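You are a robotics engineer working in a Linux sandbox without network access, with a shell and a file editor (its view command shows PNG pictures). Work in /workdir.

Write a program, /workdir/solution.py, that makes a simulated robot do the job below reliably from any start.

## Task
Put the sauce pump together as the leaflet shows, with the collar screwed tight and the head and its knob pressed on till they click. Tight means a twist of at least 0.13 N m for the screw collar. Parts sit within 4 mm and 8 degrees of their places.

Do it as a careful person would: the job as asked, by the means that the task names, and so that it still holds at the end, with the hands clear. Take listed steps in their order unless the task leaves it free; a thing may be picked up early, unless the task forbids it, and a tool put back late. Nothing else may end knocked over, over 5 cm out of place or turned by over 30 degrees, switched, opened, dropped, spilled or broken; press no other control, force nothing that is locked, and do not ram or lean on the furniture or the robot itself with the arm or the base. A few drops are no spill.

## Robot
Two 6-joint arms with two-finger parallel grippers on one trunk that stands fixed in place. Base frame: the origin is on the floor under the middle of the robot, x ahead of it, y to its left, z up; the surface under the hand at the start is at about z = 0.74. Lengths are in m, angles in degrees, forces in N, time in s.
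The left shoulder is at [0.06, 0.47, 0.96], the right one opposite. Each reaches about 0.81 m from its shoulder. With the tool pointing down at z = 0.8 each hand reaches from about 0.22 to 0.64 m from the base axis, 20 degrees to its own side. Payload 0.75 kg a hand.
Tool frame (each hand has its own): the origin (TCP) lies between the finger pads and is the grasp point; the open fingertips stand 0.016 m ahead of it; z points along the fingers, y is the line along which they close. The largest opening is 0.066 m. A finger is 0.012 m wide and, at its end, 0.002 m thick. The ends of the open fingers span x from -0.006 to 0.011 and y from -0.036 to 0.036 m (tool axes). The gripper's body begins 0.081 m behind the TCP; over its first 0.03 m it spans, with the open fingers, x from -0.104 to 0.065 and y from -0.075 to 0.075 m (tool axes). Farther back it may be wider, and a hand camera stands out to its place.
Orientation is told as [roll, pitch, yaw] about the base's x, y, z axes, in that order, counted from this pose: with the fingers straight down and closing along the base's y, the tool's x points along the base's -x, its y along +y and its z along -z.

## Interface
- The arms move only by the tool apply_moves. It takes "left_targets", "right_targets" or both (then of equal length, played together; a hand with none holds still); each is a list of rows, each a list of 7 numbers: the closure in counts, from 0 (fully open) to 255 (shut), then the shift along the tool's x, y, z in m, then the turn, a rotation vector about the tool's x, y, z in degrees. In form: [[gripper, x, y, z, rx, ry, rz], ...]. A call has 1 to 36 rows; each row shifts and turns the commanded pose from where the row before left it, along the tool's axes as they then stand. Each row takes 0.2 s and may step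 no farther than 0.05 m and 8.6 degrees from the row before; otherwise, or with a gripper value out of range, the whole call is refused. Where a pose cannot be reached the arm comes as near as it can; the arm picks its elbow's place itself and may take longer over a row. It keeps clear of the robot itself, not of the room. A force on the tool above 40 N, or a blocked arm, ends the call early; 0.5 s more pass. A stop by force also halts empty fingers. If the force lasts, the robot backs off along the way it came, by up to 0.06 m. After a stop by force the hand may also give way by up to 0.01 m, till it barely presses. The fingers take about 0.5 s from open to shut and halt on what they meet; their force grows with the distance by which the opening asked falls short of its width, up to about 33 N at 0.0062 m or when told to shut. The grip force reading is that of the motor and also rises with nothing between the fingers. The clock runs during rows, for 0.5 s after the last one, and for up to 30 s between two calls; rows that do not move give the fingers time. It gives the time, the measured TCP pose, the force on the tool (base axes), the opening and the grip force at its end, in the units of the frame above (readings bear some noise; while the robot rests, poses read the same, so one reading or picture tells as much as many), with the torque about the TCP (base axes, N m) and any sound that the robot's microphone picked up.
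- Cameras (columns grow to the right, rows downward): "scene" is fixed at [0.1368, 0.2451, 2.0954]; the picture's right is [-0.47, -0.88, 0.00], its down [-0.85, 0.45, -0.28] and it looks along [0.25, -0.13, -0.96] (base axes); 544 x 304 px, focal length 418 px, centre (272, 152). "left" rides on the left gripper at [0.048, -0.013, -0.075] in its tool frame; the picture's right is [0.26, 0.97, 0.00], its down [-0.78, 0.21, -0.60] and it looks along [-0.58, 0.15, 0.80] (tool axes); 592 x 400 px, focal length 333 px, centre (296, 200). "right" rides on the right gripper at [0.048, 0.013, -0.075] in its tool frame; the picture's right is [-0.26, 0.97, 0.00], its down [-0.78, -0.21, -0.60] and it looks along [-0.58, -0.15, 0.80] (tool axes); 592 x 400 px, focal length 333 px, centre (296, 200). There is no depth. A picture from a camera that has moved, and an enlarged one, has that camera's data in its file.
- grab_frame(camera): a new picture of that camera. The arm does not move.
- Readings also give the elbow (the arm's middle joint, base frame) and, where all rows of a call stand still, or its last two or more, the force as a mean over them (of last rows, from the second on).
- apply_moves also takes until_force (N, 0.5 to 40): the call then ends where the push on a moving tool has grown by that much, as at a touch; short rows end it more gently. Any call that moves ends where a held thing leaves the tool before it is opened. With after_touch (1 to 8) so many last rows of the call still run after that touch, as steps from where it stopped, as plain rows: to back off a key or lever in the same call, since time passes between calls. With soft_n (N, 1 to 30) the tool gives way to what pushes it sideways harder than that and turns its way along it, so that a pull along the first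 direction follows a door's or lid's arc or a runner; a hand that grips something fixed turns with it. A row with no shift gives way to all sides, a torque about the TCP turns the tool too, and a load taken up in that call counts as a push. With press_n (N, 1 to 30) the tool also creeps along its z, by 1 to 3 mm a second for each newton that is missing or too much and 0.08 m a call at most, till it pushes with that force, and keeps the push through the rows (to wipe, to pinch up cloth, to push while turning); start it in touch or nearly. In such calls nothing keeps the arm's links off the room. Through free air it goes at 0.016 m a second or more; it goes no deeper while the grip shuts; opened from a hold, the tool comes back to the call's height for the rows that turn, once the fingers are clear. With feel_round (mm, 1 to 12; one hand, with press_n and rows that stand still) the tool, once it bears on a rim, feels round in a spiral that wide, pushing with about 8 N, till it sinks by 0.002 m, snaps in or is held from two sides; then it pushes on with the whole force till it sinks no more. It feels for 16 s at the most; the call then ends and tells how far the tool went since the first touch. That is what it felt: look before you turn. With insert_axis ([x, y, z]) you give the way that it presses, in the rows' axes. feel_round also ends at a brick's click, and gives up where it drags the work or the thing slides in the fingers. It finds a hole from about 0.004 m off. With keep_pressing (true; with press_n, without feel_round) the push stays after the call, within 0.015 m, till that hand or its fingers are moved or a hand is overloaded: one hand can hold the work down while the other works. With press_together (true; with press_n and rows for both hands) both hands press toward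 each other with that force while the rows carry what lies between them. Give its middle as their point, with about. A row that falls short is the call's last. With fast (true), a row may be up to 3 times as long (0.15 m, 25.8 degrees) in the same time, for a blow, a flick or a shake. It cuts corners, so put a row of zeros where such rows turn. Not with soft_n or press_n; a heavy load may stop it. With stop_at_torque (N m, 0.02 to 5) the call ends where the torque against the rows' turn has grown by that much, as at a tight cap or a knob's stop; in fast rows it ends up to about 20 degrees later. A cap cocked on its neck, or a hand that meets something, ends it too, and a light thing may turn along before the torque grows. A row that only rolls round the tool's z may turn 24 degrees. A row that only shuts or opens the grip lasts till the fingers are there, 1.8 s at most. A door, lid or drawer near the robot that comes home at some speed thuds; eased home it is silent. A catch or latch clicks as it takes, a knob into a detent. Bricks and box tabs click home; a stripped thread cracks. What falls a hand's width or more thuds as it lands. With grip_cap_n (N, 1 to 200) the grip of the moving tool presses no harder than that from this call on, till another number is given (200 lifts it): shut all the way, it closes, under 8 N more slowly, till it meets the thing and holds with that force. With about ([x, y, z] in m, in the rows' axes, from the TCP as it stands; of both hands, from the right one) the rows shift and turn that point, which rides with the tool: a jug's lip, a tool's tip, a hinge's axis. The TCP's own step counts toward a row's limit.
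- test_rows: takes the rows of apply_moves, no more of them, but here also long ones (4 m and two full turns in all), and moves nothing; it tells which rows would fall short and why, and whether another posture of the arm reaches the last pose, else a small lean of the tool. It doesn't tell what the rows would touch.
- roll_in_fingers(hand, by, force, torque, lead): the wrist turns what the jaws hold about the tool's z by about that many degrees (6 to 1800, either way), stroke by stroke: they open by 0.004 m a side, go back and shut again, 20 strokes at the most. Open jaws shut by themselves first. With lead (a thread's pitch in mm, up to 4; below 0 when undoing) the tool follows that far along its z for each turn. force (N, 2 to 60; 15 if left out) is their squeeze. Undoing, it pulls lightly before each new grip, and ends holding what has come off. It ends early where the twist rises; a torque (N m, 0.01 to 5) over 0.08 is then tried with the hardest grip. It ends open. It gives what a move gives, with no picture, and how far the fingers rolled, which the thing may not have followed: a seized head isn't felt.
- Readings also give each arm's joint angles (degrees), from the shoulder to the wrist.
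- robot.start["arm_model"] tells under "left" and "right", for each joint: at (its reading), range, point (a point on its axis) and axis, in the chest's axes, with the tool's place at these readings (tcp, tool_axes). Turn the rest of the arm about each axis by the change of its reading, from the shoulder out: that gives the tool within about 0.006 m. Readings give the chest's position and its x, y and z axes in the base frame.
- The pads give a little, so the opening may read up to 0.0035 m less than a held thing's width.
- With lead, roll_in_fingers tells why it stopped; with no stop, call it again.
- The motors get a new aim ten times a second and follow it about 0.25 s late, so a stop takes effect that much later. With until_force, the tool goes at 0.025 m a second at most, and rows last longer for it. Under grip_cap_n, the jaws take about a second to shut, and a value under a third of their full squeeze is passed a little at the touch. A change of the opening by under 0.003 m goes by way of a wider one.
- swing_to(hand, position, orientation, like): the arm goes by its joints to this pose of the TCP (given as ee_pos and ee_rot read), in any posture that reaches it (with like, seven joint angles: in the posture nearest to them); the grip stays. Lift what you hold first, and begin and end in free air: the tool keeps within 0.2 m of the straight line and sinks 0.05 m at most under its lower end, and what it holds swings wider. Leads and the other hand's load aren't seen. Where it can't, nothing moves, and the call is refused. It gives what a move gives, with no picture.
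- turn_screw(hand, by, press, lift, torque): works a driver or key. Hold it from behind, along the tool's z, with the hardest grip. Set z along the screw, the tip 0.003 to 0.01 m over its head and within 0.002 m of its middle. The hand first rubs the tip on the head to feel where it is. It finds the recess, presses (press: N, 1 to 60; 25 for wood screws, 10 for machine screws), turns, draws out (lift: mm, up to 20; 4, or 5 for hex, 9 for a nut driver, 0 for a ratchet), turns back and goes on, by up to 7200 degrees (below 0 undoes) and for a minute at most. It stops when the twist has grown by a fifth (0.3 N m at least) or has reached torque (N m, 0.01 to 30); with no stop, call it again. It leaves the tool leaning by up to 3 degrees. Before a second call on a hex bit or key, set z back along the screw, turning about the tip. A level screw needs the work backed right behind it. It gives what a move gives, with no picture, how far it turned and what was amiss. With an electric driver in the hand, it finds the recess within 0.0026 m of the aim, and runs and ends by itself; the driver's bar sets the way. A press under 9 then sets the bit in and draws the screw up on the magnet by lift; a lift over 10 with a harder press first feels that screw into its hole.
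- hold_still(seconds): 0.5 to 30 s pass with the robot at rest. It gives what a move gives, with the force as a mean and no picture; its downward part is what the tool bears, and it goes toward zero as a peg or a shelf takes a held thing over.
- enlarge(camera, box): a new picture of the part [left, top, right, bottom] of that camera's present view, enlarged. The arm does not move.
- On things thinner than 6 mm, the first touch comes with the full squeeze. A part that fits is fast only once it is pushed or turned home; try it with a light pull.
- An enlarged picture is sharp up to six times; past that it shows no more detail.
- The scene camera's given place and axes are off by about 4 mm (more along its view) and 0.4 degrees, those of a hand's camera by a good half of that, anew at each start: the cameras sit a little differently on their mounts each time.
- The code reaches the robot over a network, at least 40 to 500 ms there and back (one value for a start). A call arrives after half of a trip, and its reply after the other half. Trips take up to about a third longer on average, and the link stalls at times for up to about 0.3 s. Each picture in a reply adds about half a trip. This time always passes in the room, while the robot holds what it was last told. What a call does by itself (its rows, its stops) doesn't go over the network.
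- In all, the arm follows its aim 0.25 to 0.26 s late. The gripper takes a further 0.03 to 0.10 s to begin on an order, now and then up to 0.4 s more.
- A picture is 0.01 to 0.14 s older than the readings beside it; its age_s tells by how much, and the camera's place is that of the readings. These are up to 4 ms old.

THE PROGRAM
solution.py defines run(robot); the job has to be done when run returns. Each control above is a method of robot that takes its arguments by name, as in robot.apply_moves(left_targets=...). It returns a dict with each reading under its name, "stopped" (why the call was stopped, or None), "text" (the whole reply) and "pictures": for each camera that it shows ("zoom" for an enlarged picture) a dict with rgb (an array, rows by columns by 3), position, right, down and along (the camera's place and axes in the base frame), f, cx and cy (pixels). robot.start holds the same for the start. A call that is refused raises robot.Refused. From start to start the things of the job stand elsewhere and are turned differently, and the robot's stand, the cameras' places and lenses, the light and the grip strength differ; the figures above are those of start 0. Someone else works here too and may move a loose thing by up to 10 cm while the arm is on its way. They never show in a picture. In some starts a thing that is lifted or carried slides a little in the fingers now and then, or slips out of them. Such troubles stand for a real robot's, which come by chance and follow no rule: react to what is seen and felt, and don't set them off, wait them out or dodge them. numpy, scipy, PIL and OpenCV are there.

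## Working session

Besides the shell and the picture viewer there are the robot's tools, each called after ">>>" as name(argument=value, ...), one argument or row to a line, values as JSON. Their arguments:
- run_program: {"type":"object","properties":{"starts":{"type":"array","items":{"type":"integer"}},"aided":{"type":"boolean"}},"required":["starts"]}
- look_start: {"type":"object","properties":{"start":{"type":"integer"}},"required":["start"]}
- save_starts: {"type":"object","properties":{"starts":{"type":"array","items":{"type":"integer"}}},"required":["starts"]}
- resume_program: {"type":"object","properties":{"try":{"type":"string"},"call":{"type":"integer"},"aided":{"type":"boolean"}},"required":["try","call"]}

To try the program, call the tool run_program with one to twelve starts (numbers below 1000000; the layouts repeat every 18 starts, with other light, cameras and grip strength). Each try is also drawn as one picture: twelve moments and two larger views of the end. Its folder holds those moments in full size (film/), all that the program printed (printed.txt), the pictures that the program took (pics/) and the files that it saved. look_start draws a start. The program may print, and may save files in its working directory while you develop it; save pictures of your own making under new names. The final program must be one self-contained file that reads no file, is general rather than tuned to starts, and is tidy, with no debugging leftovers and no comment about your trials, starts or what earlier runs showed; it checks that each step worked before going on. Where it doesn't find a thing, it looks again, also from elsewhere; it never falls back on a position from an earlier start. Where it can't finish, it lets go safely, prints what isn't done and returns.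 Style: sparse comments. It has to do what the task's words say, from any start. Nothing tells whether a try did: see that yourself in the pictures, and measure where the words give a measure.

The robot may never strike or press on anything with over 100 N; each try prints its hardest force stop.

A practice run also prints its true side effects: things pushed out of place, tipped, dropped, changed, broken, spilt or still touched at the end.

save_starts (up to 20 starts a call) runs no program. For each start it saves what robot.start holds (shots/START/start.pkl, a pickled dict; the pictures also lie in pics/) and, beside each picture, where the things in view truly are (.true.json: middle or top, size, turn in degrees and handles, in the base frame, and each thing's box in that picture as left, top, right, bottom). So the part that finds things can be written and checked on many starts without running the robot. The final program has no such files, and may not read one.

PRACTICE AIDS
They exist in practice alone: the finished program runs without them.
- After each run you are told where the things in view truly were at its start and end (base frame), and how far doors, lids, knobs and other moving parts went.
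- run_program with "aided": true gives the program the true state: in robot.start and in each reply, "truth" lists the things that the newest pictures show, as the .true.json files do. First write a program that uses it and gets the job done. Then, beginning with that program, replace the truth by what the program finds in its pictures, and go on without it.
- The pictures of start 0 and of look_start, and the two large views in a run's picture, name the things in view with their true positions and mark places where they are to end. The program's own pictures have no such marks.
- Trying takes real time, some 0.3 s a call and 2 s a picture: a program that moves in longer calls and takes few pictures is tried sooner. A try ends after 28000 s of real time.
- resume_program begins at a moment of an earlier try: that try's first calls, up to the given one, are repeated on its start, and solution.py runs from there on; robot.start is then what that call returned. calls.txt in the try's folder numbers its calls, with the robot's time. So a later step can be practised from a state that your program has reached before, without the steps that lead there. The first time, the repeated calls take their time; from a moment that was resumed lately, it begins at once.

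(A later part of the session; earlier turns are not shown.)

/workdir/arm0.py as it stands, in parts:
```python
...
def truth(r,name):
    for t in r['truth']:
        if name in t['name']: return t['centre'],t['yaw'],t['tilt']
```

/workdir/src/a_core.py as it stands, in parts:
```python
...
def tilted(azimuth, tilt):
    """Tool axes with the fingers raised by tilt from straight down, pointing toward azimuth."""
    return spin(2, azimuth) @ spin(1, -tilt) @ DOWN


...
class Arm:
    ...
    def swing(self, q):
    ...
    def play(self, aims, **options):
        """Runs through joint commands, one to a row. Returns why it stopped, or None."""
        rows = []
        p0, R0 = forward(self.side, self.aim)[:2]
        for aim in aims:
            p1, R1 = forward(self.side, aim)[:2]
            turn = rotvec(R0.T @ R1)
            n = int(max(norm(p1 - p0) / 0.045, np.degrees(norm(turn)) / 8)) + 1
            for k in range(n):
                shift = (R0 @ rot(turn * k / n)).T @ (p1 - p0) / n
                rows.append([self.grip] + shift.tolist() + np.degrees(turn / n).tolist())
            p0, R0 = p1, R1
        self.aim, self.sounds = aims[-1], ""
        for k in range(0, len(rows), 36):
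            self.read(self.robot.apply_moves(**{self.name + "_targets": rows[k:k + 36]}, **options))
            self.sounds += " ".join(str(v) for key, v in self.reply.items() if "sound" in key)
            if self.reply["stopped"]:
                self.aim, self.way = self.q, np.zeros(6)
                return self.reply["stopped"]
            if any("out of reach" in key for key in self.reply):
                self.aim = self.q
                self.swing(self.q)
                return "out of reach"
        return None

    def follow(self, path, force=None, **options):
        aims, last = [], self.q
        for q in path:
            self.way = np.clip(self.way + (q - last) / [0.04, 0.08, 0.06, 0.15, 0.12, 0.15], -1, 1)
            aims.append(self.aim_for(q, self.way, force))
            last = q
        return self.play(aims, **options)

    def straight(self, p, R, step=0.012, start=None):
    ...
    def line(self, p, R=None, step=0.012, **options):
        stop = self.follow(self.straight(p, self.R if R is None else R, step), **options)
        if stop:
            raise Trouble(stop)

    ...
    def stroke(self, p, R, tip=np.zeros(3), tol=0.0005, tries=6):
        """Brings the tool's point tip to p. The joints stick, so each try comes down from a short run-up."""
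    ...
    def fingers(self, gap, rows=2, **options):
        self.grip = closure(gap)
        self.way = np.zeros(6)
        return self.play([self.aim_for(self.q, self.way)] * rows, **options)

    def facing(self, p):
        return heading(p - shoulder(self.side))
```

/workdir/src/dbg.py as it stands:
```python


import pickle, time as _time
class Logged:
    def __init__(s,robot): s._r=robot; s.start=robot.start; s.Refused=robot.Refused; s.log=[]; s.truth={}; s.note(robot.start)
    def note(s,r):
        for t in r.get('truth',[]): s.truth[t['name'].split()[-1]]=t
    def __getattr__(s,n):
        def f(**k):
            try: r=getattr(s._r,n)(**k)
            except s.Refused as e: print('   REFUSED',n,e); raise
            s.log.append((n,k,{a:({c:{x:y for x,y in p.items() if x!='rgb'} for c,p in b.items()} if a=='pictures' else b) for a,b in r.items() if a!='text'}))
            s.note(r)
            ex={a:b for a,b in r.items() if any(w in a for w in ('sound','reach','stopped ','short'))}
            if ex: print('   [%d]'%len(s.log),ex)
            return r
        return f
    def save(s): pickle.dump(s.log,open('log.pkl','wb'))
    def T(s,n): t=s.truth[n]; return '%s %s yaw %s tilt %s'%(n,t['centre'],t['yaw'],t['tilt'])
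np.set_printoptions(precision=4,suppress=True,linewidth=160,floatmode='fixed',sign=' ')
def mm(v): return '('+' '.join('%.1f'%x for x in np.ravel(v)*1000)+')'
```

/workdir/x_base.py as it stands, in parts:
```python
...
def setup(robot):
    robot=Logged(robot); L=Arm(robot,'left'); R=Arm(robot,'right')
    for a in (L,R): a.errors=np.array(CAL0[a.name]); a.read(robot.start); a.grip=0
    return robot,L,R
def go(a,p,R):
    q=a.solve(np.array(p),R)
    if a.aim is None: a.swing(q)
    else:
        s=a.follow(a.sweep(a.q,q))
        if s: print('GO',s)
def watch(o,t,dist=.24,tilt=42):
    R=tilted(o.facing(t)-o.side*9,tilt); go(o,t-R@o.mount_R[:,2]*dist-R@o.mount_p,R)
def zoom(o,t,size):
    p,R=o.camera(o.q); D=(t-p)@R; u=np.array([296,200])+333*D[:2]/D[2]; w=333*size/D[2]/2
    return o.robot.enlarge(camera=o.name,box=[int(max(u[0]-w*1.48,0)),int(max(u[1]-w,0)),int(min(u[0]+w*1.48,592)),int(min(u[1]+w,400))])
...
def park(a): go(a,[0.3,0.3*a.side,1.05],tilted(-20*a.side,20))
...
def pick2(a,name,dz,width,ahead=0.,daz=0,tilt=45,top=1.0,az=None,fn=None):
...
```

View /workdir/pics/m1.png

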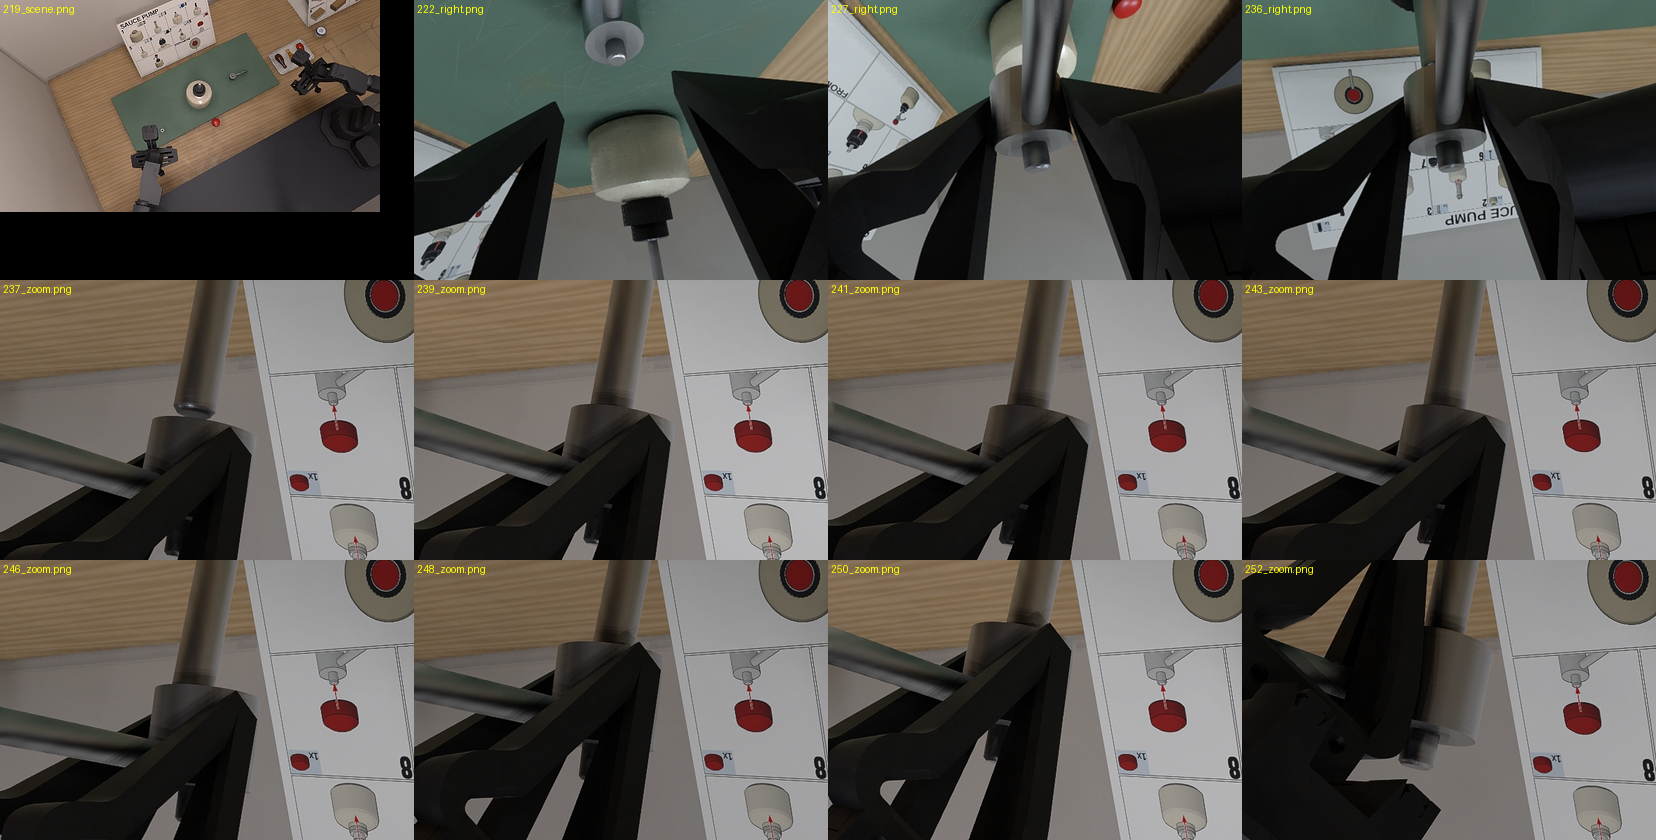

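```bash
cd /workdir && python3 -c "
import pickle,glob,collections
K=collections.Counter()
for f in sorted(glob.glob('runs/*/log.pkl')):
    try: L=pickle.load(open(f,'rb'))
    except Exception as e: print(f,e); continue
    for i,x in enumerate(L):
        if isinstance(x,tuple) and len(x)==3 and isinstance(x[2],dict):
            for k,v in x[2].items():
                if not k.startswith(('left','right','chest','time','truth','pictures','stopped')): print(f,i,k,v)
"; cat runs/022_start0/printed.txt | tail -3
```

```text
runs/005_start0/log.pkl 0 text time: 2.1
left_ee_pos: [0.3508, 0.2276, 1.0446]
left_ee_rot: [0.4, 0.4, -0.1]
left_wrist_force: [1.0, 0.3, 0.3]
left_moment: [-0.11, -0.02, 0.03]
left_finger_gap: 0.0661
left_gripper_force: 0.0
left_joint angles: [39.8, 4.1, 0.0, 87.9, 0.0, 88.6, 39.7]
left_elbow: [0.1213, 0.416, 1.2554]
right_ee_pos: [0.3, -0.3994, 0.995]
right_ee_rot: [0.3, -18.4, 20.0]
right_wrist_force: [3.4, 2.3, 1.3]
right_moment: [-0.04, 0.1, -0.03]
right_finger_gap: 0.066
right_gripper_force: 0.0
right_joint angles: [14.9, -31.5, 0.0, 133.5, 2.2, 59.7, -6.0]
right_elbow: [-0.0422, -0.4951, 1.2455]
chest position: [0.0002, -0.0001, 0.9599]
chest axes: [[1.0, 0.0, 0.0], [0.0, 1.0, 0.0], [0.0, 0.0, 1.0]]
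runs/005_start0/log.pkl 1 text time: 4.0
left_ee_pos: [0.351, 0.0514, 1.0471]
left_ee_rot: [-0.4, -44.4, -44.2]
left_wrist_force: [0.2, -0.6, 2.3]
left_moment: [0.08, 0.08, 0.06]
left_finger_gap: 0.0661
left_gripper_force: 0.1
left_joint angles: [59.1, 4.0, 0.0, 98.5, -17.3, 35.3, 25.0]
left_elbow: [0.0982, 0.4046, 1.2538]
right_ee_pos: [0.2998, -0.4002, 0.9949]
right_ee_rot: [0.3, -18.5, 19.9]
right_wrist_force: [3.5, 2.1, 1.7]
right_moment: [-0.07, 0.06, -0.02]
right_finger_gap: 0.066
right_gripper_force: 0.1
right_joint angles: [14.7, -31.6, 0.0, 133.6, 2.3, 59.7, -6.1]
right_elbow: [-0.0416, -0.4943, 1.2473]
chest position: [0.0002, -0.0001, 0.9599]
chest axes: [[1.0, 0.0, 0.0], [0.0, 1.0, 0.0], [0.0, 0.0, 1.0]]
runs/005_start0/log.pkl 2 text time: 6.2
left_ee_pos: [0.3503, 0.0508, 1.0465]
left_ee_rot: [-0.2, -44.4, -44.6]
left_wrist_force: [0.3, -0.9, 1.8]
left_moment: [0.13, 0.13, 0.04]
left_finger_gap: 0.0661
left_gripper_force: 0.1
left_joint angles: [59.2, 4.1, 0.0, 98.6, -17.5, 35.1, 25.0]
left_elbow: [0.0982, 0.4046, 1.2538]
right_ee_pos: [0.4985, -0.3, 1.0433]
right_ee_rot: [2.2, -54.6, 108.1]
right_wrist_force: [-6.8, 0.1, -1.7]
right_moment: [-0.1, -0.12, -0.13]
right_finger_gap: 0.066
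right_gripper_force: 0.1
right_joint angles: [2.1, 29.3, 0.0, 67.1, 51.9, 101.3, -104.8]
right_elbow: [0.2579, -0.4623, 1.1939]
chest position: [0.0002, -0.0001, 0.9599]
chest axes: [[1.0, 0.0, 0.0], [0.0, 1.0, 0.0], [0.0, 0.0, 1.0]]
runs/005_start0/log.pkl 3 text taken
runs/005_start0/log.pkl 3 taken 
runs/005_start0/log.pkl 4 text time: 8.1
left_ee_pos: [0.4975, 0.0494, 1.04]
left_ee_rot: [1.1, -44.0, -11.0]
left_wrist_force: [-3.7, 4.6, -1.9]
left_moment: [-0.09, 0.0, -0.08]
left_finger_gap: 0.0661
left_gripper_force: 0.1
left_joint angles: [52.9, 29.3, 0.0, 62.5, -34.1, 58.3, 52.7]
left_elbow: [0.1797, 0.3137, 1.191]
right_ee_pos: [0.4993, -0.3, 1.0438]
right_ee_rot: [1.7, -54.6, 108.6]
right_wrist_force: [-6.0, -0.5, -1.6]
right_moment: [-0.03, -0.09, -0.11]
right_finger_gap: 0.066
right_gripper_force: 0.1
right_joint angles: [2.0, 29.4, 0.0, 66.9, 52.0, 101.3, -105.0]
right_elbow: [0.26, -0.4591, 1.1931]
chest position: [0.0002, -0.0001, 0.9599]
chest axes: [[1.0, 0.0, 0.0], [0.0, 1.0, 0.0], [0.0, 0.0, 1.0]]
runs/005_start0/log.pkl 5 text time: 9.8
left_ee_pos: [0.498, 0.0493, 1.0403]
left_ee_rot: [1.1, -44.1, -11.0]
left_wrist_force: [-3.2, 5.3, -2.3]
left_moment: [-0.12, -0.06, -0.06]
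left_finger_gap: 0.0661
left_gripper_force: 0.1
left_joint angles: [52.9, 29.4, 0.0, 62.3, -34.2, 58.4, 52.8]
left_elbow: [0.1802, 0.3122, 1.1909]
right_ee_pos: [0.4235, -0.2514, 1.0355]
right_ee_rot: [3.2, -54.0, 87.6]
right_wrist_force: [6.0, 0.6, 0.2]
right_moment: [-0.03, 0.07, 0.08]
right_finger_gap: 0.066
right_gripper_force: 0.1
right_joint angles: [8.8, 5.8, 0.0, 103.6, 57.1, 73.1, -99.7]
right_elbow: [0.1479, -0.4575, 1.2504]
chest position: [0.0002, -0.0001, 0.9599]
chest axes: [[1.0, 0.0, 0.0], [0.0, 1.0, 0.0], [0.0, 0.0, 1.0]]
runs/005_start0/log.pkl 6 text taken
runs/005_start0/log.pkl 6 taken 
runs/005_start0/log.pkl 7 text taken
runs/005_start0/log.pkl 7 taken 
runs/005_start0/log.pkl 8 text time: 12.6
left_ee_pos: [0.4983, 0.0493, 1.0404]
left_ee_rot: [1.1, -44.1, -10.9]
left_wrist_force: [-2.5, 3.8, -1.2]
left_moment: [-0.05, -0.05, -0.05]
left_finger_gap: 0.0661
left_gripper_force: 0.1
left_joint angles: [52.9, 29.4, 0.0, 62.2, -34.2, 58.4, 52.8]
left_elbow: [0.1802, 0.3122, 1.1909]
right_ee_pos: [0.252, -0.449, 0.9962]
right_ee_rot: [0.0, 0.8, 0.3]
right_wrist_force: [3.9, -0.1, 1.3]
right_moment: [0.03, -0.07, 0.03]
right_finger_gap: 0.066
right_gripper_force: 0.0
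right_joint angles: [6.1, -30.1, 0.0, 130.4, 0.1, 80.6, 5.7]
right_elbow: [-0.0388, -0.4832, 1.2493]
chest position: [0.0002, -0.0001, 0.9599]
chest axes: [[1.0, 0.0, 0.0], [0.0, 1.0, 0.0], [0.0, 0.0, 1.0]]
runs/005_start0/log.pkl 9 text time: 14.7
left_ee_pos: [0.3444, 0.2392, 1.032]
left_ee_rot: [-5.7, -23.7, -64.5]
left_wrist_force: [3.5, -2.7, 0.4]
left_moment: [-0.01, -0.05, 0.03]
left_finger_gap: 0.0661
left_gripper_force: 0.1
left_joint angles: [29.3, -9.1, 0.0, 109.0, 20.1, 65.0, -42.6]
left_elbow: [0.0688, 0.463, 1.2628]
right_ee_pos: [0.2511, -0.4496, 0.9965]
right_ee_rot: [-0.1, 0.8, 0.1]
right_wrist_force: [3.9, 0.9, 0.0]
right_moment: [0.02, -0.1, -0.01]
right_finger_gap: 0.066
right_gripper_force: 0.1
right_joint angles: [6.1, -30.3, 0.0, 130.5, 0.0, 80.7, 6.0]
right_elbow: [-0.0388, -0.4832, 1.2493]
chest position: [0.0002, -0.0001, 0.9599]
chest axes: [[1.0, 0.0, 0.0], [0.0, 1.0, 0.0], [0.0, 0.0, 1.0]]
runs/005_start0/log.pkl 10 text time: 16.0
left_ee_pos: [0.3436, 0.2394, 1.0318]
left_ee_rot: [-5.9, -23.8, -64.4]
left_wrist_force: [1.9, -2.5, 0.6]
left_mean force: [3.59, -2.47, 0.98]
left_moment: [0.02, -0.01, 0.02]
left_finger_gap: 0.0661
left_gripper_force: 0.0
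left_joint angles: [29.2, -9.2, 0.0, 109.2, 20.3, 65.0, -42.8]
left_elbow: [0.0698, 0.4671, 1.2647]
right_ee_pos: [0.2509, -0.4496, 0.9964]
right_ee_rot: [-0.1, 0.9, 0.1]
right_wrist_force: [3.0, 0.6, 0.3]
right_mean force: [3.36, 0.08, 0.33]
right_moment: [0.05, -0.07, 0.04]
right_finger_gap: 0.066
right_gripper_force: 0.0
right_joint angles: [6.1, -30.3, 0.0, 130.6, 0.0, 80.7, 6.0]
right_elbow: [-0.0423, -0.4803, 1.249]
chest position: [0.0002, -0.0001, 0.9599]
chest axes: [[1.0, 0.0, 0.0], [0.0, 1.0, 0.0], [0.0, 0.0, 1.0]]
runs/005_start0/log.pkl 11 text taken
runs/005_start0/log.pkl 11 taken 
runs/005_start0/log.pkl 12 text time: 17.6
left_ee_pos: [0.3097, 0.1627, 0.9643]
left_ee_rot: [-2.1, -15.4, -59.0]
left_wrist_force: [-1.9, 2.7, 0.1]
left_moment: [0.09, 0.06, -0.02]
left_finger_gap: 0.0661
left_gripper_force: 0.1
left_joint angles: [48.4, 0.7, 0.0, 109.3, 5.9, 55.5, -13.6]
left_elbow: [0.1009, 0.4265, 1.2568]
right_ee_pos: [0.2506, -0.4496, 0.9963]
right_ee_rot: [-0.1, 0.9, 0.1]
right_wrist_force: [3.3, 0.6, 0.6]
right_moment: [0.07, -0.07, 0.03]
right_finger_gap: 0.066
right_gripper_force: 0.0
right_joint angles: [6.1, -30.4, 0.0, 130.6, 0.0, 80.7, 6.0]
right_elbow: [-0.0423, -0.4803, 1.249]
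chest position: [0.0002, -0.0001, 0.9599]
chest axes: [[1.0, 0.0, 0.0], [0.0, 1.0, 0.0], [0.0, 0.0, 1.0]]
runs/005_start0/log.pkl 13 text time: 18.8
left_ee_pos: [0.3098, 0.1617, 0.9638]
left_ee_rot: [-1.9, -15.4, -59.0]
left_wrist_force: [-2.2, 1.7, 0.3]
left_mean force: [-1.55, 2.27, 0.24]
left_moment: [0.09, 0.12, 0.0]
left_finger_gap: 0.0661
left_gripper_force: 0.0
left_joint angles: [48.7, 0.8, 0.0, 109.3, 5.6, 55.3, -13.3]
left_elbow: [0.1022, 0.4233, 1.2582]
right_ee_pos: [0.2507, -0.4495, 0.9959]
right_ee_rot: [-0.1, 0.9, 0.1]
right_wrist_force: [2.8, 0.2, 0.7]
right_mean force: [3.05, 0.11, 0.25]
right_moment: [0.06, -0.03, 0.03]
right_finger_gap: 0.066
right_gripper_force: 0.1
right_joint angles: [6.1, -30.4, 0.0, 130.6, 0.0, 80.7, 6.0]
right_elbow: [-0.0423, -0.4803, 1.249]
chest position: [0.0002, -0.0001, 0.9599]
chest axes: [[1.0, 0.0, 0.0], [0.0, 1.0, 0.0], [0.0, 0.0, 1.0]]
runs/005_start0/log.pkl 14 text taken
runs/005_start0/log.pkl 14 taken 
runs/005_start0/log.pkl 15 text time: 20.2
left_ee_pos: [0.3587, 0.2116, 0.9379]
left_ee_rot: [1.3, -9.6, -36.4]
left_wrist_force: [-3.7, 2.5, -1.1]
left_moment: [-0.1, -0.1, -0.01]
left_finger_gap: 0.0661
left_gripper_force: 0.0
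left_joint angles: [42.0, 5.3, 0.0, 108.0, -2.6, 57.4, 6.9]
left_elbow: [0.1246, 0.4135, 1.2533]
right_ee_pos: [0.2505, -0.4495, 0.9958]
right_ee_rot: [-0.1, 0.9, 0.1]
right_wrist_force: [3.8, 0.0, 0.0]
right_moment: [0.05, -0.1, -0.01]
right_finger_gap: 0.066
right_gripper_force: 0.0
right_joint angles: [6.1, -30.4, 0.0, 130.7, 0.0, 80.7, 6.0]
right_elbow: [-0.0423, -0.4803, 1.249]
chest position: [0.0002, -0.0001, 0.9599]
chest axes: [[1.0, 0.0, 0.0], [0.0, 1.0, 0.0], [0.0, 0.0, 1.0]]
runs/005_start0/log.pkl 16 text time: 21.4
left_ee_pos: [0.3596, 0.2122, 0.9376]
left_ee_rot: [1.4, -9.5, -36.3]
left_wrist_force: [-2.9, 3.2, -1.0]
left_mean force: [-3.25, 2.35, -0.86]
left_moment: [-0.08, -0.06, -0.01]
left_finger_gap: 0.0661
left_gripper_force: 0.1
left_joint angles: [41.9, 5.4, 0.0, 107.9, -2.7, 57.4, 6.9]
left_elbow: [0.1246, 0.4135, 1.2533]
right_ee_pos: [0.2504, -0.4495, 0.9958]
right_ee_rot: [-0.1, 0.9, 0.1]
right_wrist_force: [2.8, 0.3, 0.7]
right_mean force: [3.0, 0.17, -0.18]
right_moment: [0.03, -0.06, 0.0]
right_finger_gap: 0.066
right_gripper_force: 0.0
right_joint angles: [6.2, -30.4, 0.0, 130.7, 0.0, 80.7, 6.0]
right_elbow: [-0.0423, -0.4803, 1.249]
chest position: [0.0002, -0.0001, 0.9599]
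chest axes: [[1.0, 0.0, 0.0], [0.0, 1.0, 0.0], [0.0, 0.0, 1.0]]
runs/005_start0/log.pkl 17 text taken
runs/005_start0/log.pkl 17 taken 
runs/005_start0/log.pkl 18 text time: 24.3
left_ee_pos: [0.2633, 0.4186, 0.9381]
left_ee_rot: [0.4, -47.4, -62.0]
left_wrist_force: [3.1, 1.7, -0.4]
left_moment: [0.1, -0.02, 0.08]
left_finger_gap: 0.0661
left_gripper_force: 0.0
left_joint angles: [-30.3, -27.5, 0.0, 154.5, 53.0, 67.1, -120.3]
left_elbow: [-0.0144, 0.427, 1.2527]
right_ee_pos: [0.2502, -0.4494, 0.9959]
right_ee_rot: [-0.1, 0.9, 0.1]
right_wrist_force: [2.7, 0.8, -1.0]
right_moment: [0.03, -0.03, -0.01]
right_finger_gap: 0.066
right_gripper_force: 0.1
right_joint angles: [6.2, -30.5, 0.0, 130.7, 0.0, 80.7, 6.0]
right_elbow: [-0.0423, -0.4803, 1.249]
chest position: [0.0002, -0.0001, 0.9599]
chest axes: [[1.0, 0.0, 0.0], [0.0, 1.0, 0.0], [0.0, 0.0, 1.0]]
runs/005_start0/log.pkl 19 text time: 25.5
left_ee_pos: [0.2632, 0.4185, 0.938]
left_ee_rot: [0.4, -47.5, -61.9]
left_wrist_force: [3.5, 1.1, -0.3]
left_mean force: [3.95, 1.01, -0.78]
left_moment: [0.13, -0.02, 0.09]
left_finger_gap: 0.0661
left_gripper_force: 0.1
left_joint angles: [-30.4, -27.5, 0.0, 154.5, 53.1, 67.1, -120.4]
left_elbow: [-0.0144, 0.427, 1.2527]
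right_ee_pos: [0.2501, -0.4494, 0.9959]
right_ee_rot: [-0.1, 0.9, 0.1]
right_wrist_force: [2.6, -0.1, 0.6]
right_mean force: [2.45, -0.29, -0.14]
right_moment: [0.0, -0.04, 0.01]
right_finger_gap: 0.066
right_gripper_force: 0.1
right_joint angles: [6.2, -30.5, 0.0, 130.7, 0.0, 80.7, 6.0]
right_elbow: [-0.0423, -0.4803, 1.249]
chest position: [0.0002, -0.0001, 0.9599]
chest axes: [[1.0, 0.0, 0.0], [0.0, 1.0, 0.0], [0.0, 0.0, 1.0]]
runs/005_start0/log.pkl 20 text taken
runs/005_start0/log.pkl 20 taken 
runs/005_start0/log.pkl 21 text time: 28.2
left_ee_pos: [0.4558, 0.1633, 0.9028]
left_ee_rot: [-0.1, -1.0, -45.7]
left_wrist_force: [-5.7, 3.4, -1.1]
left_moment: [-0.08, -0.07, 0.0]
left_finger_gap: 0.0661
left_gripper_force: 0.1
left_joint angles: [37.7, 31.7, 0.0, 74.1, 0.3, 73.3, -8.2]
left_elbow: [0.2243, 0.3415, 1.1819]
right_ee_pos: [0.2499, -0.4495, 0.9959]
right_ee_rot: [-0.1, 0.9, 0.1]
right_wrist_force: [2.1, -1.2, -0.5]
right_moment: [0.02, 0.01, 0.05]
right_finger_gap: 0.066
right_gripper_force: 0.1
right_joint angles: [6.2, -30.5, 0.0, 130.7, 0.0, 80.8, 6.0]
right_elbow: [-0.0445, -0.4786, 1.2479]
chest position: [0.0002, -0.0001, 0.9599]
chest axes: [[1.0, -0.0001, 0.0], [0.0001, 1.0, 0.0], [0.0, 0.0, 1.0]]
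runs/005_start0/log.pkl 22 text time: 29.4
left_ee_pos: [0.456, 0.1632, 0.9027]
left_ee_rot: [-0.1, -1.1, -45.7]
left_wrist_force: [-2.7, 2.3, 1.3]
left_mean force: [-3.07, 2.07, 0.04]
left_moment: [0.02, 0.02, -0.01]
left_finger_gap: 0.0661
left_gripper_force: 0.1
left_joint angles: [37.7, 31.8, 0.0, 74.0, 0.3, 73.3, -8.2]
left_elbow: [0.2243, 0.3415, 1.1819]
right_ee_pos: [0.2499, -0.4494, 0.9959]
right_ee_rot: [-0.1, 0.9, 0.1]
right_wrist_force: [1.5, 0.3, 0.6]
right_mean force: [2.13, 0.06, -0.5]
right_moment: [0.0, -0.02, -0.03]
right_finger_gap: 0.066
right_gripper_force: 0.0
right_joint angles: [6.2, -30.6, 0.0, 130.7, 0.0, 80.8, 6.0]
right_elbow: [-0.0445, -0.4786, 1.2479]
chest position: [0.0002, -0.0001, 0.9599]
chest axes: [[1.0, 0.0, 0.0], [0.0, 1.0, 0.0], [0.0, 0.0, 1.0]]
runs/005_start0/log.pkl 23 text taken
runs/005_start0/log.pkl 23 taken 
runs/005_start0/log.pkl 24 text time: 31.3
left_ee_pos: [0.3645, 0.2882, 1.0078]
left_ee_rot: [-0.2, -6.4, -72.9]
left_wrist_force: [3.4, -2.4, -0.1]
left_moment: [-0.07, -0.14, 0.0]
left_finger_gap: 0.0661
left_gripper_force: 0.0
left_joint angles: [28.3, -2.9, 0.0, 103.8, 4.8, 74.8, -45.7]
left_elbow: [0.0987, 0.4451, 1.2651]
right_ee_pos: [0.2498, -0.4494, 0.996]
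right_ee_rot: [-0.1, 0.9, 0.2]
right_wrist_force: [2.2, -0.2, 0.2]
right_moment: [0.01, -0.03, 0.0]
right_finger_gap: 0.066
right_gripper_force: 0.0
right_joint angles: [6.2, -30.6, 0.0, 130.8, 0.0, 80.8, 6.0]
right_elbow: [-0.0445, -0.4786, 1.2479]
chest position: [0.0002, -0.0001, 0.9599]
chest axes: [[1.0, 0.0001, 0.0], [-0.0001, 1.0, 0.0], [0.0, 0.0, 1.0]]
runs/005_start0/log.pkl 25 text time: 32.5
left_ee_pos: [0.3635, 0.2887, 1.0076]
left_ee_rot: [-0.2, -6.4, -72.9]
left_wrist_force: [3.7, -2.9, 0.6]
left_mean force: [3.88, -2.31, 0.53]
left_moment: [-0.04, -0.12, 0.01]
left_finger_gap: 0.0661
left_gripper_force: 0.1
left_joint angles: [28.2, -3.1, 0.0, 104.0, 4.8, 74.8, -45.8]
left_elbow: [0.0984, 0.4509, 1.2626]
right_ee_pos: [0.2498, -0.4494, 0.996]
right_ee_rot: [-0.1, 0.9, 0.2]
right_wrist_force: [3.4, 0.5, -0.4]
right_mean force: [2.02, 0.01, -0.21]
right_moment: [0.0, 0.0, -0.01]
right_finger_gap: 0.066
right_gripper_force: 0.2
right_joint angles: [6.2, -30.6, 0.0, 130.8, 0.0, 80.8, 6.0]
right_elbow: [-0.0445, -0.4786, 1.2479]
chest position: [0.0002, -0.0001, 0.9599]
chest axes: [[1.0, 0.0, 0.0], [0.0, 1.0, 0.0], [0.0, 0.0, 1.0]]
runs/005_start0/log.pkl 26 text taken
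runs/005_start0/log.pkl 26 taken 
runs/005_start0/log.pkl 27 text time: 34.8
left_ee_pos: [0.3343, 0.0481, 1.0225]
left_ee_rot: [2.2, -8.6, -26.9]
left_wrist_force: [-3.9, 5.7, -2.3]
left_moment: [-0.11, -0.05, -0.02]
left_finger_gap: 0.0661
left_gripper_force: 0.0
left_joint angles: [59.5, 25.2, 0.0, 62.1, -6.5, 86.6, 32.8]
left_elbow: [0.1513, 0.3147, 1.2055]
right_ee_pos: [0.2497, -0.4495, 0.996]
right_ee_rot: [-0.1, 0.9, 0.2]
right_wrist_force: [2.4, -0.5, -0.5]
right_moment: [0.04, -0.04, 0.02]
right_finger_gap: 0.066
right_gripper_force: 0.0
right_joint angles: [6.2, -30.6, 0.0, 130.8, 0.0, 80.8, 6.0]
right_elbow: [-0.0433, -0.4783, 1.2499]
chest position: [0.0002, -0.0001, 0.9599]
chest axes: [[1.0, 0.0, 0.0], [0.0, 1.0, 0.0], [0.0, 0.0, 1.0]]
runs/005_start0/log.pkl 28 text time: 36.0
left_ee_pos: [0.3339, 0.0476, 1.0225]
left_ee_rot: [2.3, -8.6, -26.9]
left_wrist_force: [-2.7, 4.4, -2.1]
< truncated lines 396-4700 >
...7, 46.6]
right_wrist_force: [0.4, -1.6, 1.1]
right_moment: [-0.01, 0.05, 0.01]
right_finger_gap: 0.0458
right_gripper_force: 0.0
right_joint angles: [42.2, 13.3, 0.0, 112.8, 37.0, 14.6, -39.4]
right_elbow: [0.1517, -0.3823, 1.2389]
left joints allow a turn about the tool's z of: [170.0, -170.0]
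chest position: [0.0002, -0.0001, 0.9599]
chest axes: [[1.0, 0.0, 0.0], [0.0, 1.0, 0.0], [0.0, 0.0, 1.0]]
runs/009_start0/log.pkl 77 text taken
runs/009_start0/log.pkl 77 taken 
runs/009_start0/log.pkl 78 text time: 118.5
left_ee_pos: [0.5149, 0.0059, 0.9933]
left_ee_rot: [-2.7, -43.4, -42.9]
left_wrist_force: [-5.0, 5.5, -2.0]
left_moment: [-0.02, -0.08, 0.02]
left_finger_gap: 0.0073
left_gripper_force: 33.2
left_joint angles: [45.2, 33.5, 0.0, 64.0, 1.7, 39.2, 0.3]
left_elbow: [0.2076, 0.3171, 1.1762]
right_ee_pos: [0.4115, -0.1102, 0.9152]
right_ee_rot: [5.7, -42.6, 46.6]
right_wrist_force: [-0.4, 0.3, 1.3]
right_moment: [0.0, 0.03, -0.01]
right_finger_gap: 0.0458
right_gripper_force: 0.0
right_joint angles: [42.2, 13.3, 0.0, 112.8, 37.0, 14.6, -39.4]
right_elbow: [0.1517, -0.3823, 1.2389]
chest position: [0.0002, -0.0001, 0.9599]
chest axes: [[1.0, 0.0, 0.0], [0.0, 1.0, 0.0], [0.0, 0.0, 1.0]]
runs/009_start0/log.pkl 79 text time: 119.4
left_ee_pos: [0.5152, 0.0054, 0.9935]
left_ee_rot: [-2.7, -43.4, -42.9]
left_wrist_force: [-4.5, 5.0, -0.9]
left_moment: [-0.1, -0.1, 0.01]
left_finger_gap: 0.0073
left_gripper_force: 33.1
left_joint angles: [45.3, 33.6, 0.0, 63.8, 1.7, 39.2, 0.3]
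left_elbow: [0.2109, 0.32, 1.1757]
right_ee_pos: [0.4138, -0.1061, 0.9232]
right_ee_rot: [6.0, -43.7, 47.1]
right_wrist_force: [0.0, 1.1, -2.6]
right_moment: [-0.04, -0.08, -0.07]
right_finger_gap: 0.0458
right_gripper_force: 0.0
right_joint angles: [42.1, 13.0, 0.0, 111.9, 38.7, 15.2, -41.5]
right_elbow: [0.1555, -0.3875, 1.238]
chest position: [0.0002, -0.0001, 0.9599]
chest axes: [[1.0, 0.0, 0.0], [0.0, 1.0, 0.0], [0.0, 0.0, 1.0]]
runs/009_start0/log.pkl 80 text time: 121.1
left_ee_pos: [0.5149, 0.0057, 0.946]
left_ee_rot: [-3.5, -43.8, -41.7]
left_wrist_force: [-1.1, 0.6, 1.2]
left_moment: [-0.01, -0.01, 0.02]
left_finger_gap: 0.0073
left_gripper_force: 33.2
left_joint angles: [45.2, 35.4, 0.0, 70.1, 2.1, 30.6, 0.7]
left_elbow: [0.2182, 0.3126, 1.1708]
right_ee_pos: [0.4142, -0.1057, 0.9246]
right_ee_rot: [6.1, -43.8, 47.1]
right_wrist_force: [0.8, 1.6, -3.1]
right_moment: [0.01, -0.1, -0.05]
right_finger_gap: 0.0458
right_gripper_force: 0.0
right_joint angles: [42.1, 13.0, 0.0, 111.8, 38.9, 15.2, -41.5]
right_elbow: [0.1555, -0.3875, 1.238]
left joints allow a turn about the tool's z of: [170.0, -170.0]
chest position: [0.0002, -0.0001, 0.9599]
chest axes: [[1.0, 0.0, 0.0], [0.0, 1.0, 0.0], [0.0, 0.0, 1.0]]
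runs/009_start0/log.pkl 81 text time: 123.0
left_ee_pos: [0.5158, 0.0068, 0.9471]
left_ee_rot: [-2.6, -43.9, -42.6]
left_wrist_force: [-0.6, 1.7, 0.7]
left_moment: [-0.01, 0.0, -0.01]
left_finger_gap: 0.0073
left_gripper_force: 33.3
left_joint angles: [45.3, 35.3, 0.0, 70.0, 1.4, 30.8, 0.7]
left_elbow: [0.2156, 0.3129, 1.1675]
right_ee_pos: [0.4144, -0.1055, 0.9256]
right_ee_rot: [6.0, -43.9, 47.1]
right_wrist_force: [0.7, 1.3, -3.5]
right_moment: [0.07, -0.08, -0.06]
right_finger_gap: 0.0458
right_gripper_force: 0.1
right_joint angles: [42.1, 12.9, 0.0, 111.7, 38.8, 15.3, -41.5]
right_elbow: [0.1555, -0.3875, 1.238]
left joints allow a turn about the tool's z of: [170.0, -170.0]
chest position: [0.0002, -0.0001, 0.9599]
chest axes: [[1.0, 0.0, 0.0], [0.0, 1.0, 0.0], [0.0, 0.0, 1.0]]
runs/009_start0/log.pkl 82 text taken
runs/009_start0/log.pkl 82 taken 
runs/009_start0/log.pkl 83 text 3.60 times; it has an f, cx and cy of its own
runs/009_start0/log.pkl 83 3.60 times; it has an f, cx and cy of its own 
runs/009_start0/log.pkl 84 text time: 124.7
left_ee_pos: [0.5149, 0.0065, 0.9382]
left_ee_rot: [-3.2, -43.1, -42.2]
left_wrist_force: [-0.2, 0.1, 0.9]
left_moment: [-0.01, 0.01, 0.01]
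left_finger_gap: 0.0073
left_gripper_force: 33.1
left_joint angles: [45.2, 36.1, 0.0, 70.1, 2.2, 30.8, 0.3]
left_elbow: [0.2153, 0.3119, 1.1673]
right_ee_pos: [0.4147, -0.1055, 0.9263]
right_ee_rot: [6.0, -44.0, 47.2]
right_wrist_force: [0.9, 0.4, -3.1]
right_moment: [0.02, -0.07, -0.11]
right_finger_gap: 0.0458
right_gripper_force: 0.1
right_joint angles: [42.1, 12.9, 0.0, 111.7, 38.8, 15.3, -41.5]
right_elbow: [0.1555, -0.3875, 1.238]
left joints allow a turn about the tool's z of: [170.0, -170.0]
chest position: [0.0002, -0.0001, 0.9599]
chest axes: [[1.0, 0.0, 0.0], [0.0, 1.0, 0.0], [0.0, 0.0, 1.0]]
runs/009_start0/log.pkl 85 text time: 126.6
left_ee_pos: [0.5151, 0.0063, 0.9082]
left_ee_rot: [-2.8, -43.4, -42.4]
left_wrist_force: [1.6, -1.1, 1.3]
left_moment: [0.11, 0.08, -0.04]
left_finger_gap: 0.0073
left_gripper_force: 33.5
left_joint angles: [45.3, 38.1, 0.0, 72.7, 1.8, 25.7, 0.4]
left_elbow: [0.2262, 0.304, 1.1583]
right_ee_pos: [0.415, -0.1053, 0.927]
right_ee_rot: [6.0, -44.1, 47.2]
right_wrist_force: [1.1, 2.3, -2.8]
right_moment: [0.03, -0.09, -0.06]
right_finger_gap: 0.0458
right_gripper_force: 0.0
right_joint angles: [42.1, 12.8, 0.0, 111.6, 38.8, 15.3, -41.5]
right_elbow: [0.1502, -0.386, 1.2394]
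left joints allow a turn about the tool's z of: [170.0, -170.0]
chest position: [0.0002, -0.0001, 0.9599]
chest axes: [[1.0, 0.0, 0.0], [0.0, 1.0, 0.0], [0.0, 0.0, 1.0]]
runs/009_start0/log.pkl 86 text 3.60 times; it has an f, cx and cy of its own
runs/009_start0/log.pkl 86 3.60 times; it has an f, cx and cy of its own 
runs/009_start0/log.pkl 87 text time: 128.7
left_ee_pos: [0.5157, 0.0068, 0.907]
left_ee_rot: [-2.3, -43.4, -42.8]
left_wrist_force: [-0.6, 0.4, 0.9]
left_mean force: [0.09, 0.12, 1.56]
left_moment: [0.12, 0.08, 0.03]
left_finger_gap: 0.0231
left_gripper_force: 0.0
left_joint angles: [45.3, 38.1, 0.0, 72.8, 1.3, 25.7, 0.6]
left_elbow: [0.2262, 0.304, 1.1583]
right_ee_pos: [0.4153, -0.1051, 0.9279]
right_ee_rot: [6.0, -44.2, 47.2]
right_wrist_force: [1.4, 1.5, -2.4]
right_mean force: [1.07, 1.3, -2.48]
right_moment: [0.06, -0.06, -0.07]
right_finger_gap: 0.0458
right_gripper_force: 0.1
right_joint angles: [42.0, 12.7, 0.0, 111.6, 38.8, 15.3, -41.5]
right_elbow: [0.1502, -0.386, 1.2394]
left joints allow a turn about the tool's z of: [170.0, -170.0]
chest position: [0.0002, -0.0001, 0.9599]
chest axes: [[1.0, 0.0, 0.0], [0.0, 1.0, 0.0], [0.0, 0.0, 1.0]]
runs/009_start0/log.pkl 88 text time: 130.6
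left_ee_pos: [0.4905, 0.0332, 0.9611]
left_ee_rot: [-2.1, -43.0, -43.0]
left_wrist_force: [5.1, -5.0, -1.2]
left_moment: [-0.08, -0.11, 0.0]
left_finger_gap: 0.0231
left_gripper_force: 0.1
left_joint angles: [45.2, 27.5, 0.0, 80.3, 1.2, 29.3, 0.5]
left_elbow: [0.1948, 0.3329, 1.2002]
right_ee_pos: [0.4151, -0.1049, 0.9285]
right_ee_rot: [6.0, -44.2, 47.2]
right_wrist_force: [1.8, 1.5, -2.4]
right_moment: [0.06, -0.07, -0.05]
right_finger_gap: 0.0458
right_gripper_force: 0.0
right_joint angles: [42.0, 12.7, 0.0, 111.5, 38.7, 15.4, -41.5]
right_elbow: [0.1514, -0.3879, 1.2399]
left joints allow a turn about the tool's z of: [170.0, -170.0]
chest position: [0.0002, -0.0001, 0.9599]
chest axes: [[1.0, 0.0, 0.0], [0.0, 1.0, 0.0], [0.0, 0.0, 1.0]]
runs/009_start0/log.pkl 89 text 2.87 times; it has an f, cx and cy of its own
runs/009_start0/log.pkl 89 2.87 times; it has an f, cx and cy of its own 
runs/010_start0/log.pkl 4 taken 
runs/010_start0/log.pkl 9 taken 
runs/010_start0/log.pkl 15 taken 
runs/010_start0/log.pkl 16 3.60 times; it has an f, cx and cy of its own 
runs/010_start0/log.pkl 19 2.92 times; it has an f, cx and cy of its own 
runs/010_start0/log.pkl 22 2.89 times; it has an f, cx and cy of its own 
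runs/010_start0/log.pkl 26 taken 
runs/010_start0/log.pkl 35 taken 
runs/010_start0/log.pkl 42 taken 
runs/010_start0/log.pkl 43 3.63 times; it has an f, cx and cy of its own 
runs/010_start0/log.pkl 46 2.94 times; it has an f, cx and cy of its own 
runs/010_start0/log.pkl 49 taken 
runs/010_start0/log.pkl 56 taken 
runs/010_start0/log.pkl 64 taken 
runs/010_start0/log.pkl 65 3.57 times; it has an f, cx and cy of its own 
runs/010_start0/log.pkl 68 2.90 times; it has an f, cx and cy of its own 
runs/010_start0/log.pkl 71 2.92 times; it has an f, cx and cy of its own 
runs/010_start0/log.pkl 74 taken 
runs/010_start0/log.pkl 80 taken 
runs/010_start0/log.pkl 86 taken 
runs/010_start0/log.pkl 87 3.59 times; it has an f, cx and cy of its own 
runs/010_start0/log.pkl 90 2.90 times; it has an f, cx and cy of its own 
runs/010_start0/log.pkl 93 2.84 times; it has an f, cx and cy of its own 
runs/011_start0/log.pkl 4 3.68 times; it has an f, cx and cy of its own 
runs/011_start0/log.pkl 8 3.63 times; it has an f, cx and cy of its own 
runs/011_start0/log.pkl 12 3.92 times; it has an f, cx and cy of its own 
runs/011_start0/log.pkl 17 2.76 times; it has an f, cx and cy of its own 
runs/011_start0/log.pkl 21 2.42 times; it has an f, cx and cy of its own 
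runs/011_start0/log.pkl 25 2.74 times; it has an f, cx and cy of its own 
runs/011_start0/log.pkl 30 3.59 times; it has an f, cx and cy of its own 
runs/011_start0/log.pkl 34 3.25 times; it has an f, cx and cy of its own 
runs/011_start0/log.pkl 38 3.67 times; it has an f, cx and cy of its own 
runs/011_start0/log.pkl 41 3.04 times; it has an f, cx and cy of its own 
runs/012_start0/log.pkl 4 3.48 times; it has an f, cx and cy of its own 
runs/012_start0/log.pkl 8 3.63 times; it has an f, cx and cy of its own 
runs/012_start0/log.pkl 12 3.92 times; it has an f, cx and cy of its own 
runs/012_start0/log.pkl 17 2.72 times; it has an f, cx and cy of its own 
runs/012_start0/log.pkl 21 2.42 times; it has an f, cx and cy of its own 
runs/012_start0/log.pkl 25 2.67 times; it has an f, cx and cy of its own 
runs/012_start0/log.pkl 30 3.54 times; it has an f, cx and cy of its own 
runs/012_start0/log.pkl 34 3.10 times; it has an f, cx and cy of its own 
runs/012_start0/log.pkl 38 3.51 times; it has an f, cx and cy of its own 
runs/013_start0/log.pkl 4 taken 
runs/013_start0/log.pkl 8 taken 
runs/013_start0/log.pkl 14 taken 
runs/013_start0/log.pkl 15 3.63 times; it has an f, cx and cy of its own 
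runs/013_start0/log.pkl 17 2.33 times; it has an f, cx and cy of its own 
runs/013_start0/log.pkl 19 2.33 times; it has an f, cx and cy of its own 
runs/013_start0/log.pkl 21 2.33 times; it has an f, cx and cy of its own 
runs/013_start0/log.pkl 23 2.33 times; it has an f, cx and cy of its own 
runs/013_start0/log.pkl 25 2.33 times; it has an f, cx and cy of its own 
runs/013_start0/log.pkl 27 2.33 times; it has an f, cx and cy of its own 
runs/014_start0/log.pkl 2 taken 
runs/014_start0/log.pkl 5 taken 
runs/015_start0/log.pkl 2 taken 
runs/015_start0/log.pkl 5 taken 
runs/015_start0/log.pkl 11 taken 
runs/015_start0/log.pkl 17 taken 
runs/015_start0/log.pkl 18 3.60 times; it has an f, cx and cy of its own 
runs/015_start0/log.pkl 20 2.32 times; it has an f, cx and cy of its own 
runs/015_start0/log.pkl 22 2.32 times; it has an f, cx and cy of its own 
runs/015_start0/log.pkl 24 2.32 times; it has an f, cx and cy of its own 
runs/015_start0/log.pkl 26 2.32 times; it has an f, cx and cy of its own 
runs/015_start0/log.pkl 28 2.32 times; it has an f, cx and cy of its own 
runs/015_start0/log.pkl 30 2.32 times; it has an f, cx and cy of its own 
runs/016_start0/log.pkl 8 taken 
runs/016_start0/log.pkl 9 3.67 times; it has an f, cx and cy of its own 
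runs/016_start0/log.pkl 11 taken 
runs/016_start0/log.pkl 12 3.67 times; it has an f, cx and cy of its own 
runs/016_start0/log.pkl 14 taken 
runs/016_start0/log.pkl 15 3.67 times; it has an f, cx and cy of its own 
runs/016_start0/log.pkl 17 taken 
runs/016_start0/log.pkl 18 3.67 times; it has an f, cx and cy of its own 
runs/016_start0/log.pkl 20 taken 
runs/016_start0/log.pkl 21 3.67 times; it has an f, cx and cy of its own 
runs/016_start0/log.pkl 23 taken 
runs/016_start0/log.pkl 24 3.67 times; it has an f, cx and cy of its own 
runs/016_start0/log.pkl 26 taken 
runs/016_start0/log.pkl 27 3.67 times; it has an f, cx and cy of its own 
runs/017_start0/log.pkl 2 taken 
runs/017_start0/log.pkl 5 taken 
runs/017_start0/log.pkl 11 taken 
runs/017_start0/log.pkl 15 taken 
runs/017_start0/log.pkl 16 3.60 times; it has an f, cx and cy of its own 
runs/017_start0/log.pkl 18 2.31 times; it has an f, cx and cy of its own 
runs/017_start0/log.pkl 20 2.31 times; it has an f, cx and cy of its own 
runs/017_start0/log.pkl 22 2.31 times; it has an f, cx and cy of its own 
runs/017_start0/log.pkl 24 2.31 times; it has an f, cx and cy of its own 
runs/017_start0/log.pkl 26 2.31 times; it has an f, cx and cy of its own 
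runs/017_start0/log.pkl 28 2.31 times; it has an f, cx and cy of its own 
runs/018_start0/log.pkl 2 taken 
runs/018_start0/log.pkl 7 taken 
runs/018_start0/log.pkl 9 taken 
runs/018_start0/log.pkl 15 taken 
runs/018_start0/log.pkl 17 taken 
runs/018_start0/log.pkl 23 taken 
runs/018_start0/log.pkl 25 taken 
runs/019_start0/log.pkl 2 taken 
runs/019_start0/log.pkl 11 taken 
runs/019_start0/log.pkl 19 taken 
runs/019_start0/log.pkl 27 taken 
runs/019_start0/log.pkl 35 taken 
runs/019_start0/log.pkl 43 taken 
runs/019_start0/log.pkl 51 taken 
runs/019_start0/log.pkl 59 taken 
runs/019_start0/log.pkl 67 taken 
runs/019_start0/log.pkl 75 taken 
runs/019_start0/log.pkl 83 taken 
runs/020_start0/log.pkl 2 taken 
runs/020_start0/log.pkl 24 taken 
runs/020_start0/log.pkl 45 taken 
runs/020_start0/log.pkl 51 taken 
runs/020_start0/log.pkl 57 taken 
runs/020_start0/log.pkl 63 taken 
runs/021_start0/log.pkl 2 taken 
runs/021_start0/log.pkl 24 taken 
runs/021_start0/log.pkl 45 taken 
runs/021_start0/log.pkl 51 taken 
runs/022_start0/log.pkl 3 taken 
runs/022_start0/log.pkl 6 taken 
runs/022_start0/log.pkl 11 taken 
runs/022_start0/log.pkl 19 taken 
runs/022_start0/log.pkl 20 3.60 times; it has an f, cx and cy of its own 
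runs/022_start0/log.pkl 22 3.60 times; it has an f, cx and cy of its own 
runs/022_start0/log.pkl 24 3.60 times; it has an f, cx and cy of its own 
runs/022_start0/log.pkl 26 3.60 times; it has an f, cx and cy of its own 
runs/022_start0/log.pkl 28 3.60 times; it has an f, cx and cy of its own 
runs/022_start0/log.pkl 30 3.60 times; it has an f, cx and cy of its own 
runs/022_start0/log.pkl 31 heard snap
runs/022_start0/log.pkl 32 3.60 times; it has an f, cx and cy of its own 
runs/022_start0/log.pkl 34 3.60 times; it has an f, cx and cy of its own 
0.018 20 None (-6.2 -2.4 -18.3) [11.8, 7.8, 25.4] 0.0282 head [0.466, 0.012, 0.941] yaw -92.0 tilt 3 plunger [0.5, 0.012, 0.888] yaw -82.0 tilt 2 crock [0.501, 0.012, 0.804] yaw -96.0 tilt 0  33
   [34] {'stopped in row 2 (right hand)': 'the held thing left the tool; the commanded pose is now the measured one'}
0.018 26 stopped in row 2 (right hand): the held thing left the tool; the commanded pose is now the measured one (-21.9 -5.4 -56.2) [-3.2, -3.1, 2.1] 0.0 head [0.467, 0.004, 0.939] yaw -80.0 tilt 2 plunger [0.5, 0.012, 0.888] yaw -70.0 tilt 2 crock [0.501, 0.012, 0.804] yaw -96.0 tilt 0  35
```

```bash
cd /workdir && sed -i 's/self.sounds += " ".join(str(v) for key, v in self.reply.items() if "sound" in key)/self.sounds += str(self.reply.get("heard", ""))/' src/a_core.py && sed -i "s/('sound','reach'/('heard','reach'/" src/dbg.py && cat > x6.py <<'E'
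def run(robot):
    robot,L,R=setup(robot); a=L
    try:
        R.grip=0; R.swing(R.q); R.line(R.p-R.R[:,2]*.05+[0,0,.05]); park(L); park(R)
        off=pick2(L,'knob',.002,.04,.0105,tilt=35,az=-5,top=1.0)
        assert L.gap>.03
        robot.grab_frame(camera='scene'); t=robot.truth['head']; s=np.radians(t['yaw']-90)
        C1=np.array(t['centre'])-.033*np.array([np.cos(s),np.sin(s),0])+[0,0,.018]; print(robot.T('head'),C1,robot.T('plunger'))
        Rr=tilted(a.facing(C1),35); p=C1+[0,0,.012]-Rr@off
        go(a,p+[0,0,.04],Rr); watch(R,C1,tilt=42)
        a.stroke(p+[0,0,.004],Rr); robot.grab_frame(camera='left'); zoom(R,C1,.08); print('over',robot.T('knob'),mm(a.p-p))
        for d,F in ((.006,0),(.010,0),(.012,3)):
            s=a.follow(a.straight(p-[0,0,d],Rr,.004),force=np.array([0,0,-F])); zoom(R,C1,.08)
            print(d,F,s,mm(a.p-p),a.reply['left_wrist_force'],a.gap,robot.T('knob'),len(robot.log))
        a.fingers(.056,2); a.line(a.p+[0,0,.04]); zoom(R,C1,.08); print(robot.T('knob'),robot.T('head'))
        a.fingers(0,3); top=np.array(robot.truth['knob']['centre'])+[0,0,.01]; p=top-Rr@[.006,0,.016]
        a.stroke(p+[0,0,.005],Rr)
        for F in (0,4,8,12,16,20,24,28):
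            s=a.follow(a.straight(p-[0,0,.003],Rr,.004),force=np.array([0,0,-F])); zoom(R,C1,.08)
            print(F,s,mm(a.p-p),a.reply['left_wrist_force'],a.reply['left_moment'],a.aim-a.q,robot.T('knob'),robot.T('plunger'),a.sounds,len(robot.log))
            if a.sounds: break
        a.line(p+[0,0,.04],Rr); zoom(R,C1,.08); print(robot.T('knob'),robot.T('head'),robot.T('crock'))
    finally: robot.save()
E
cat src/a_core.py src/dbg.py x_base.py x6.py > solution.py
```

```text
(no output)
```

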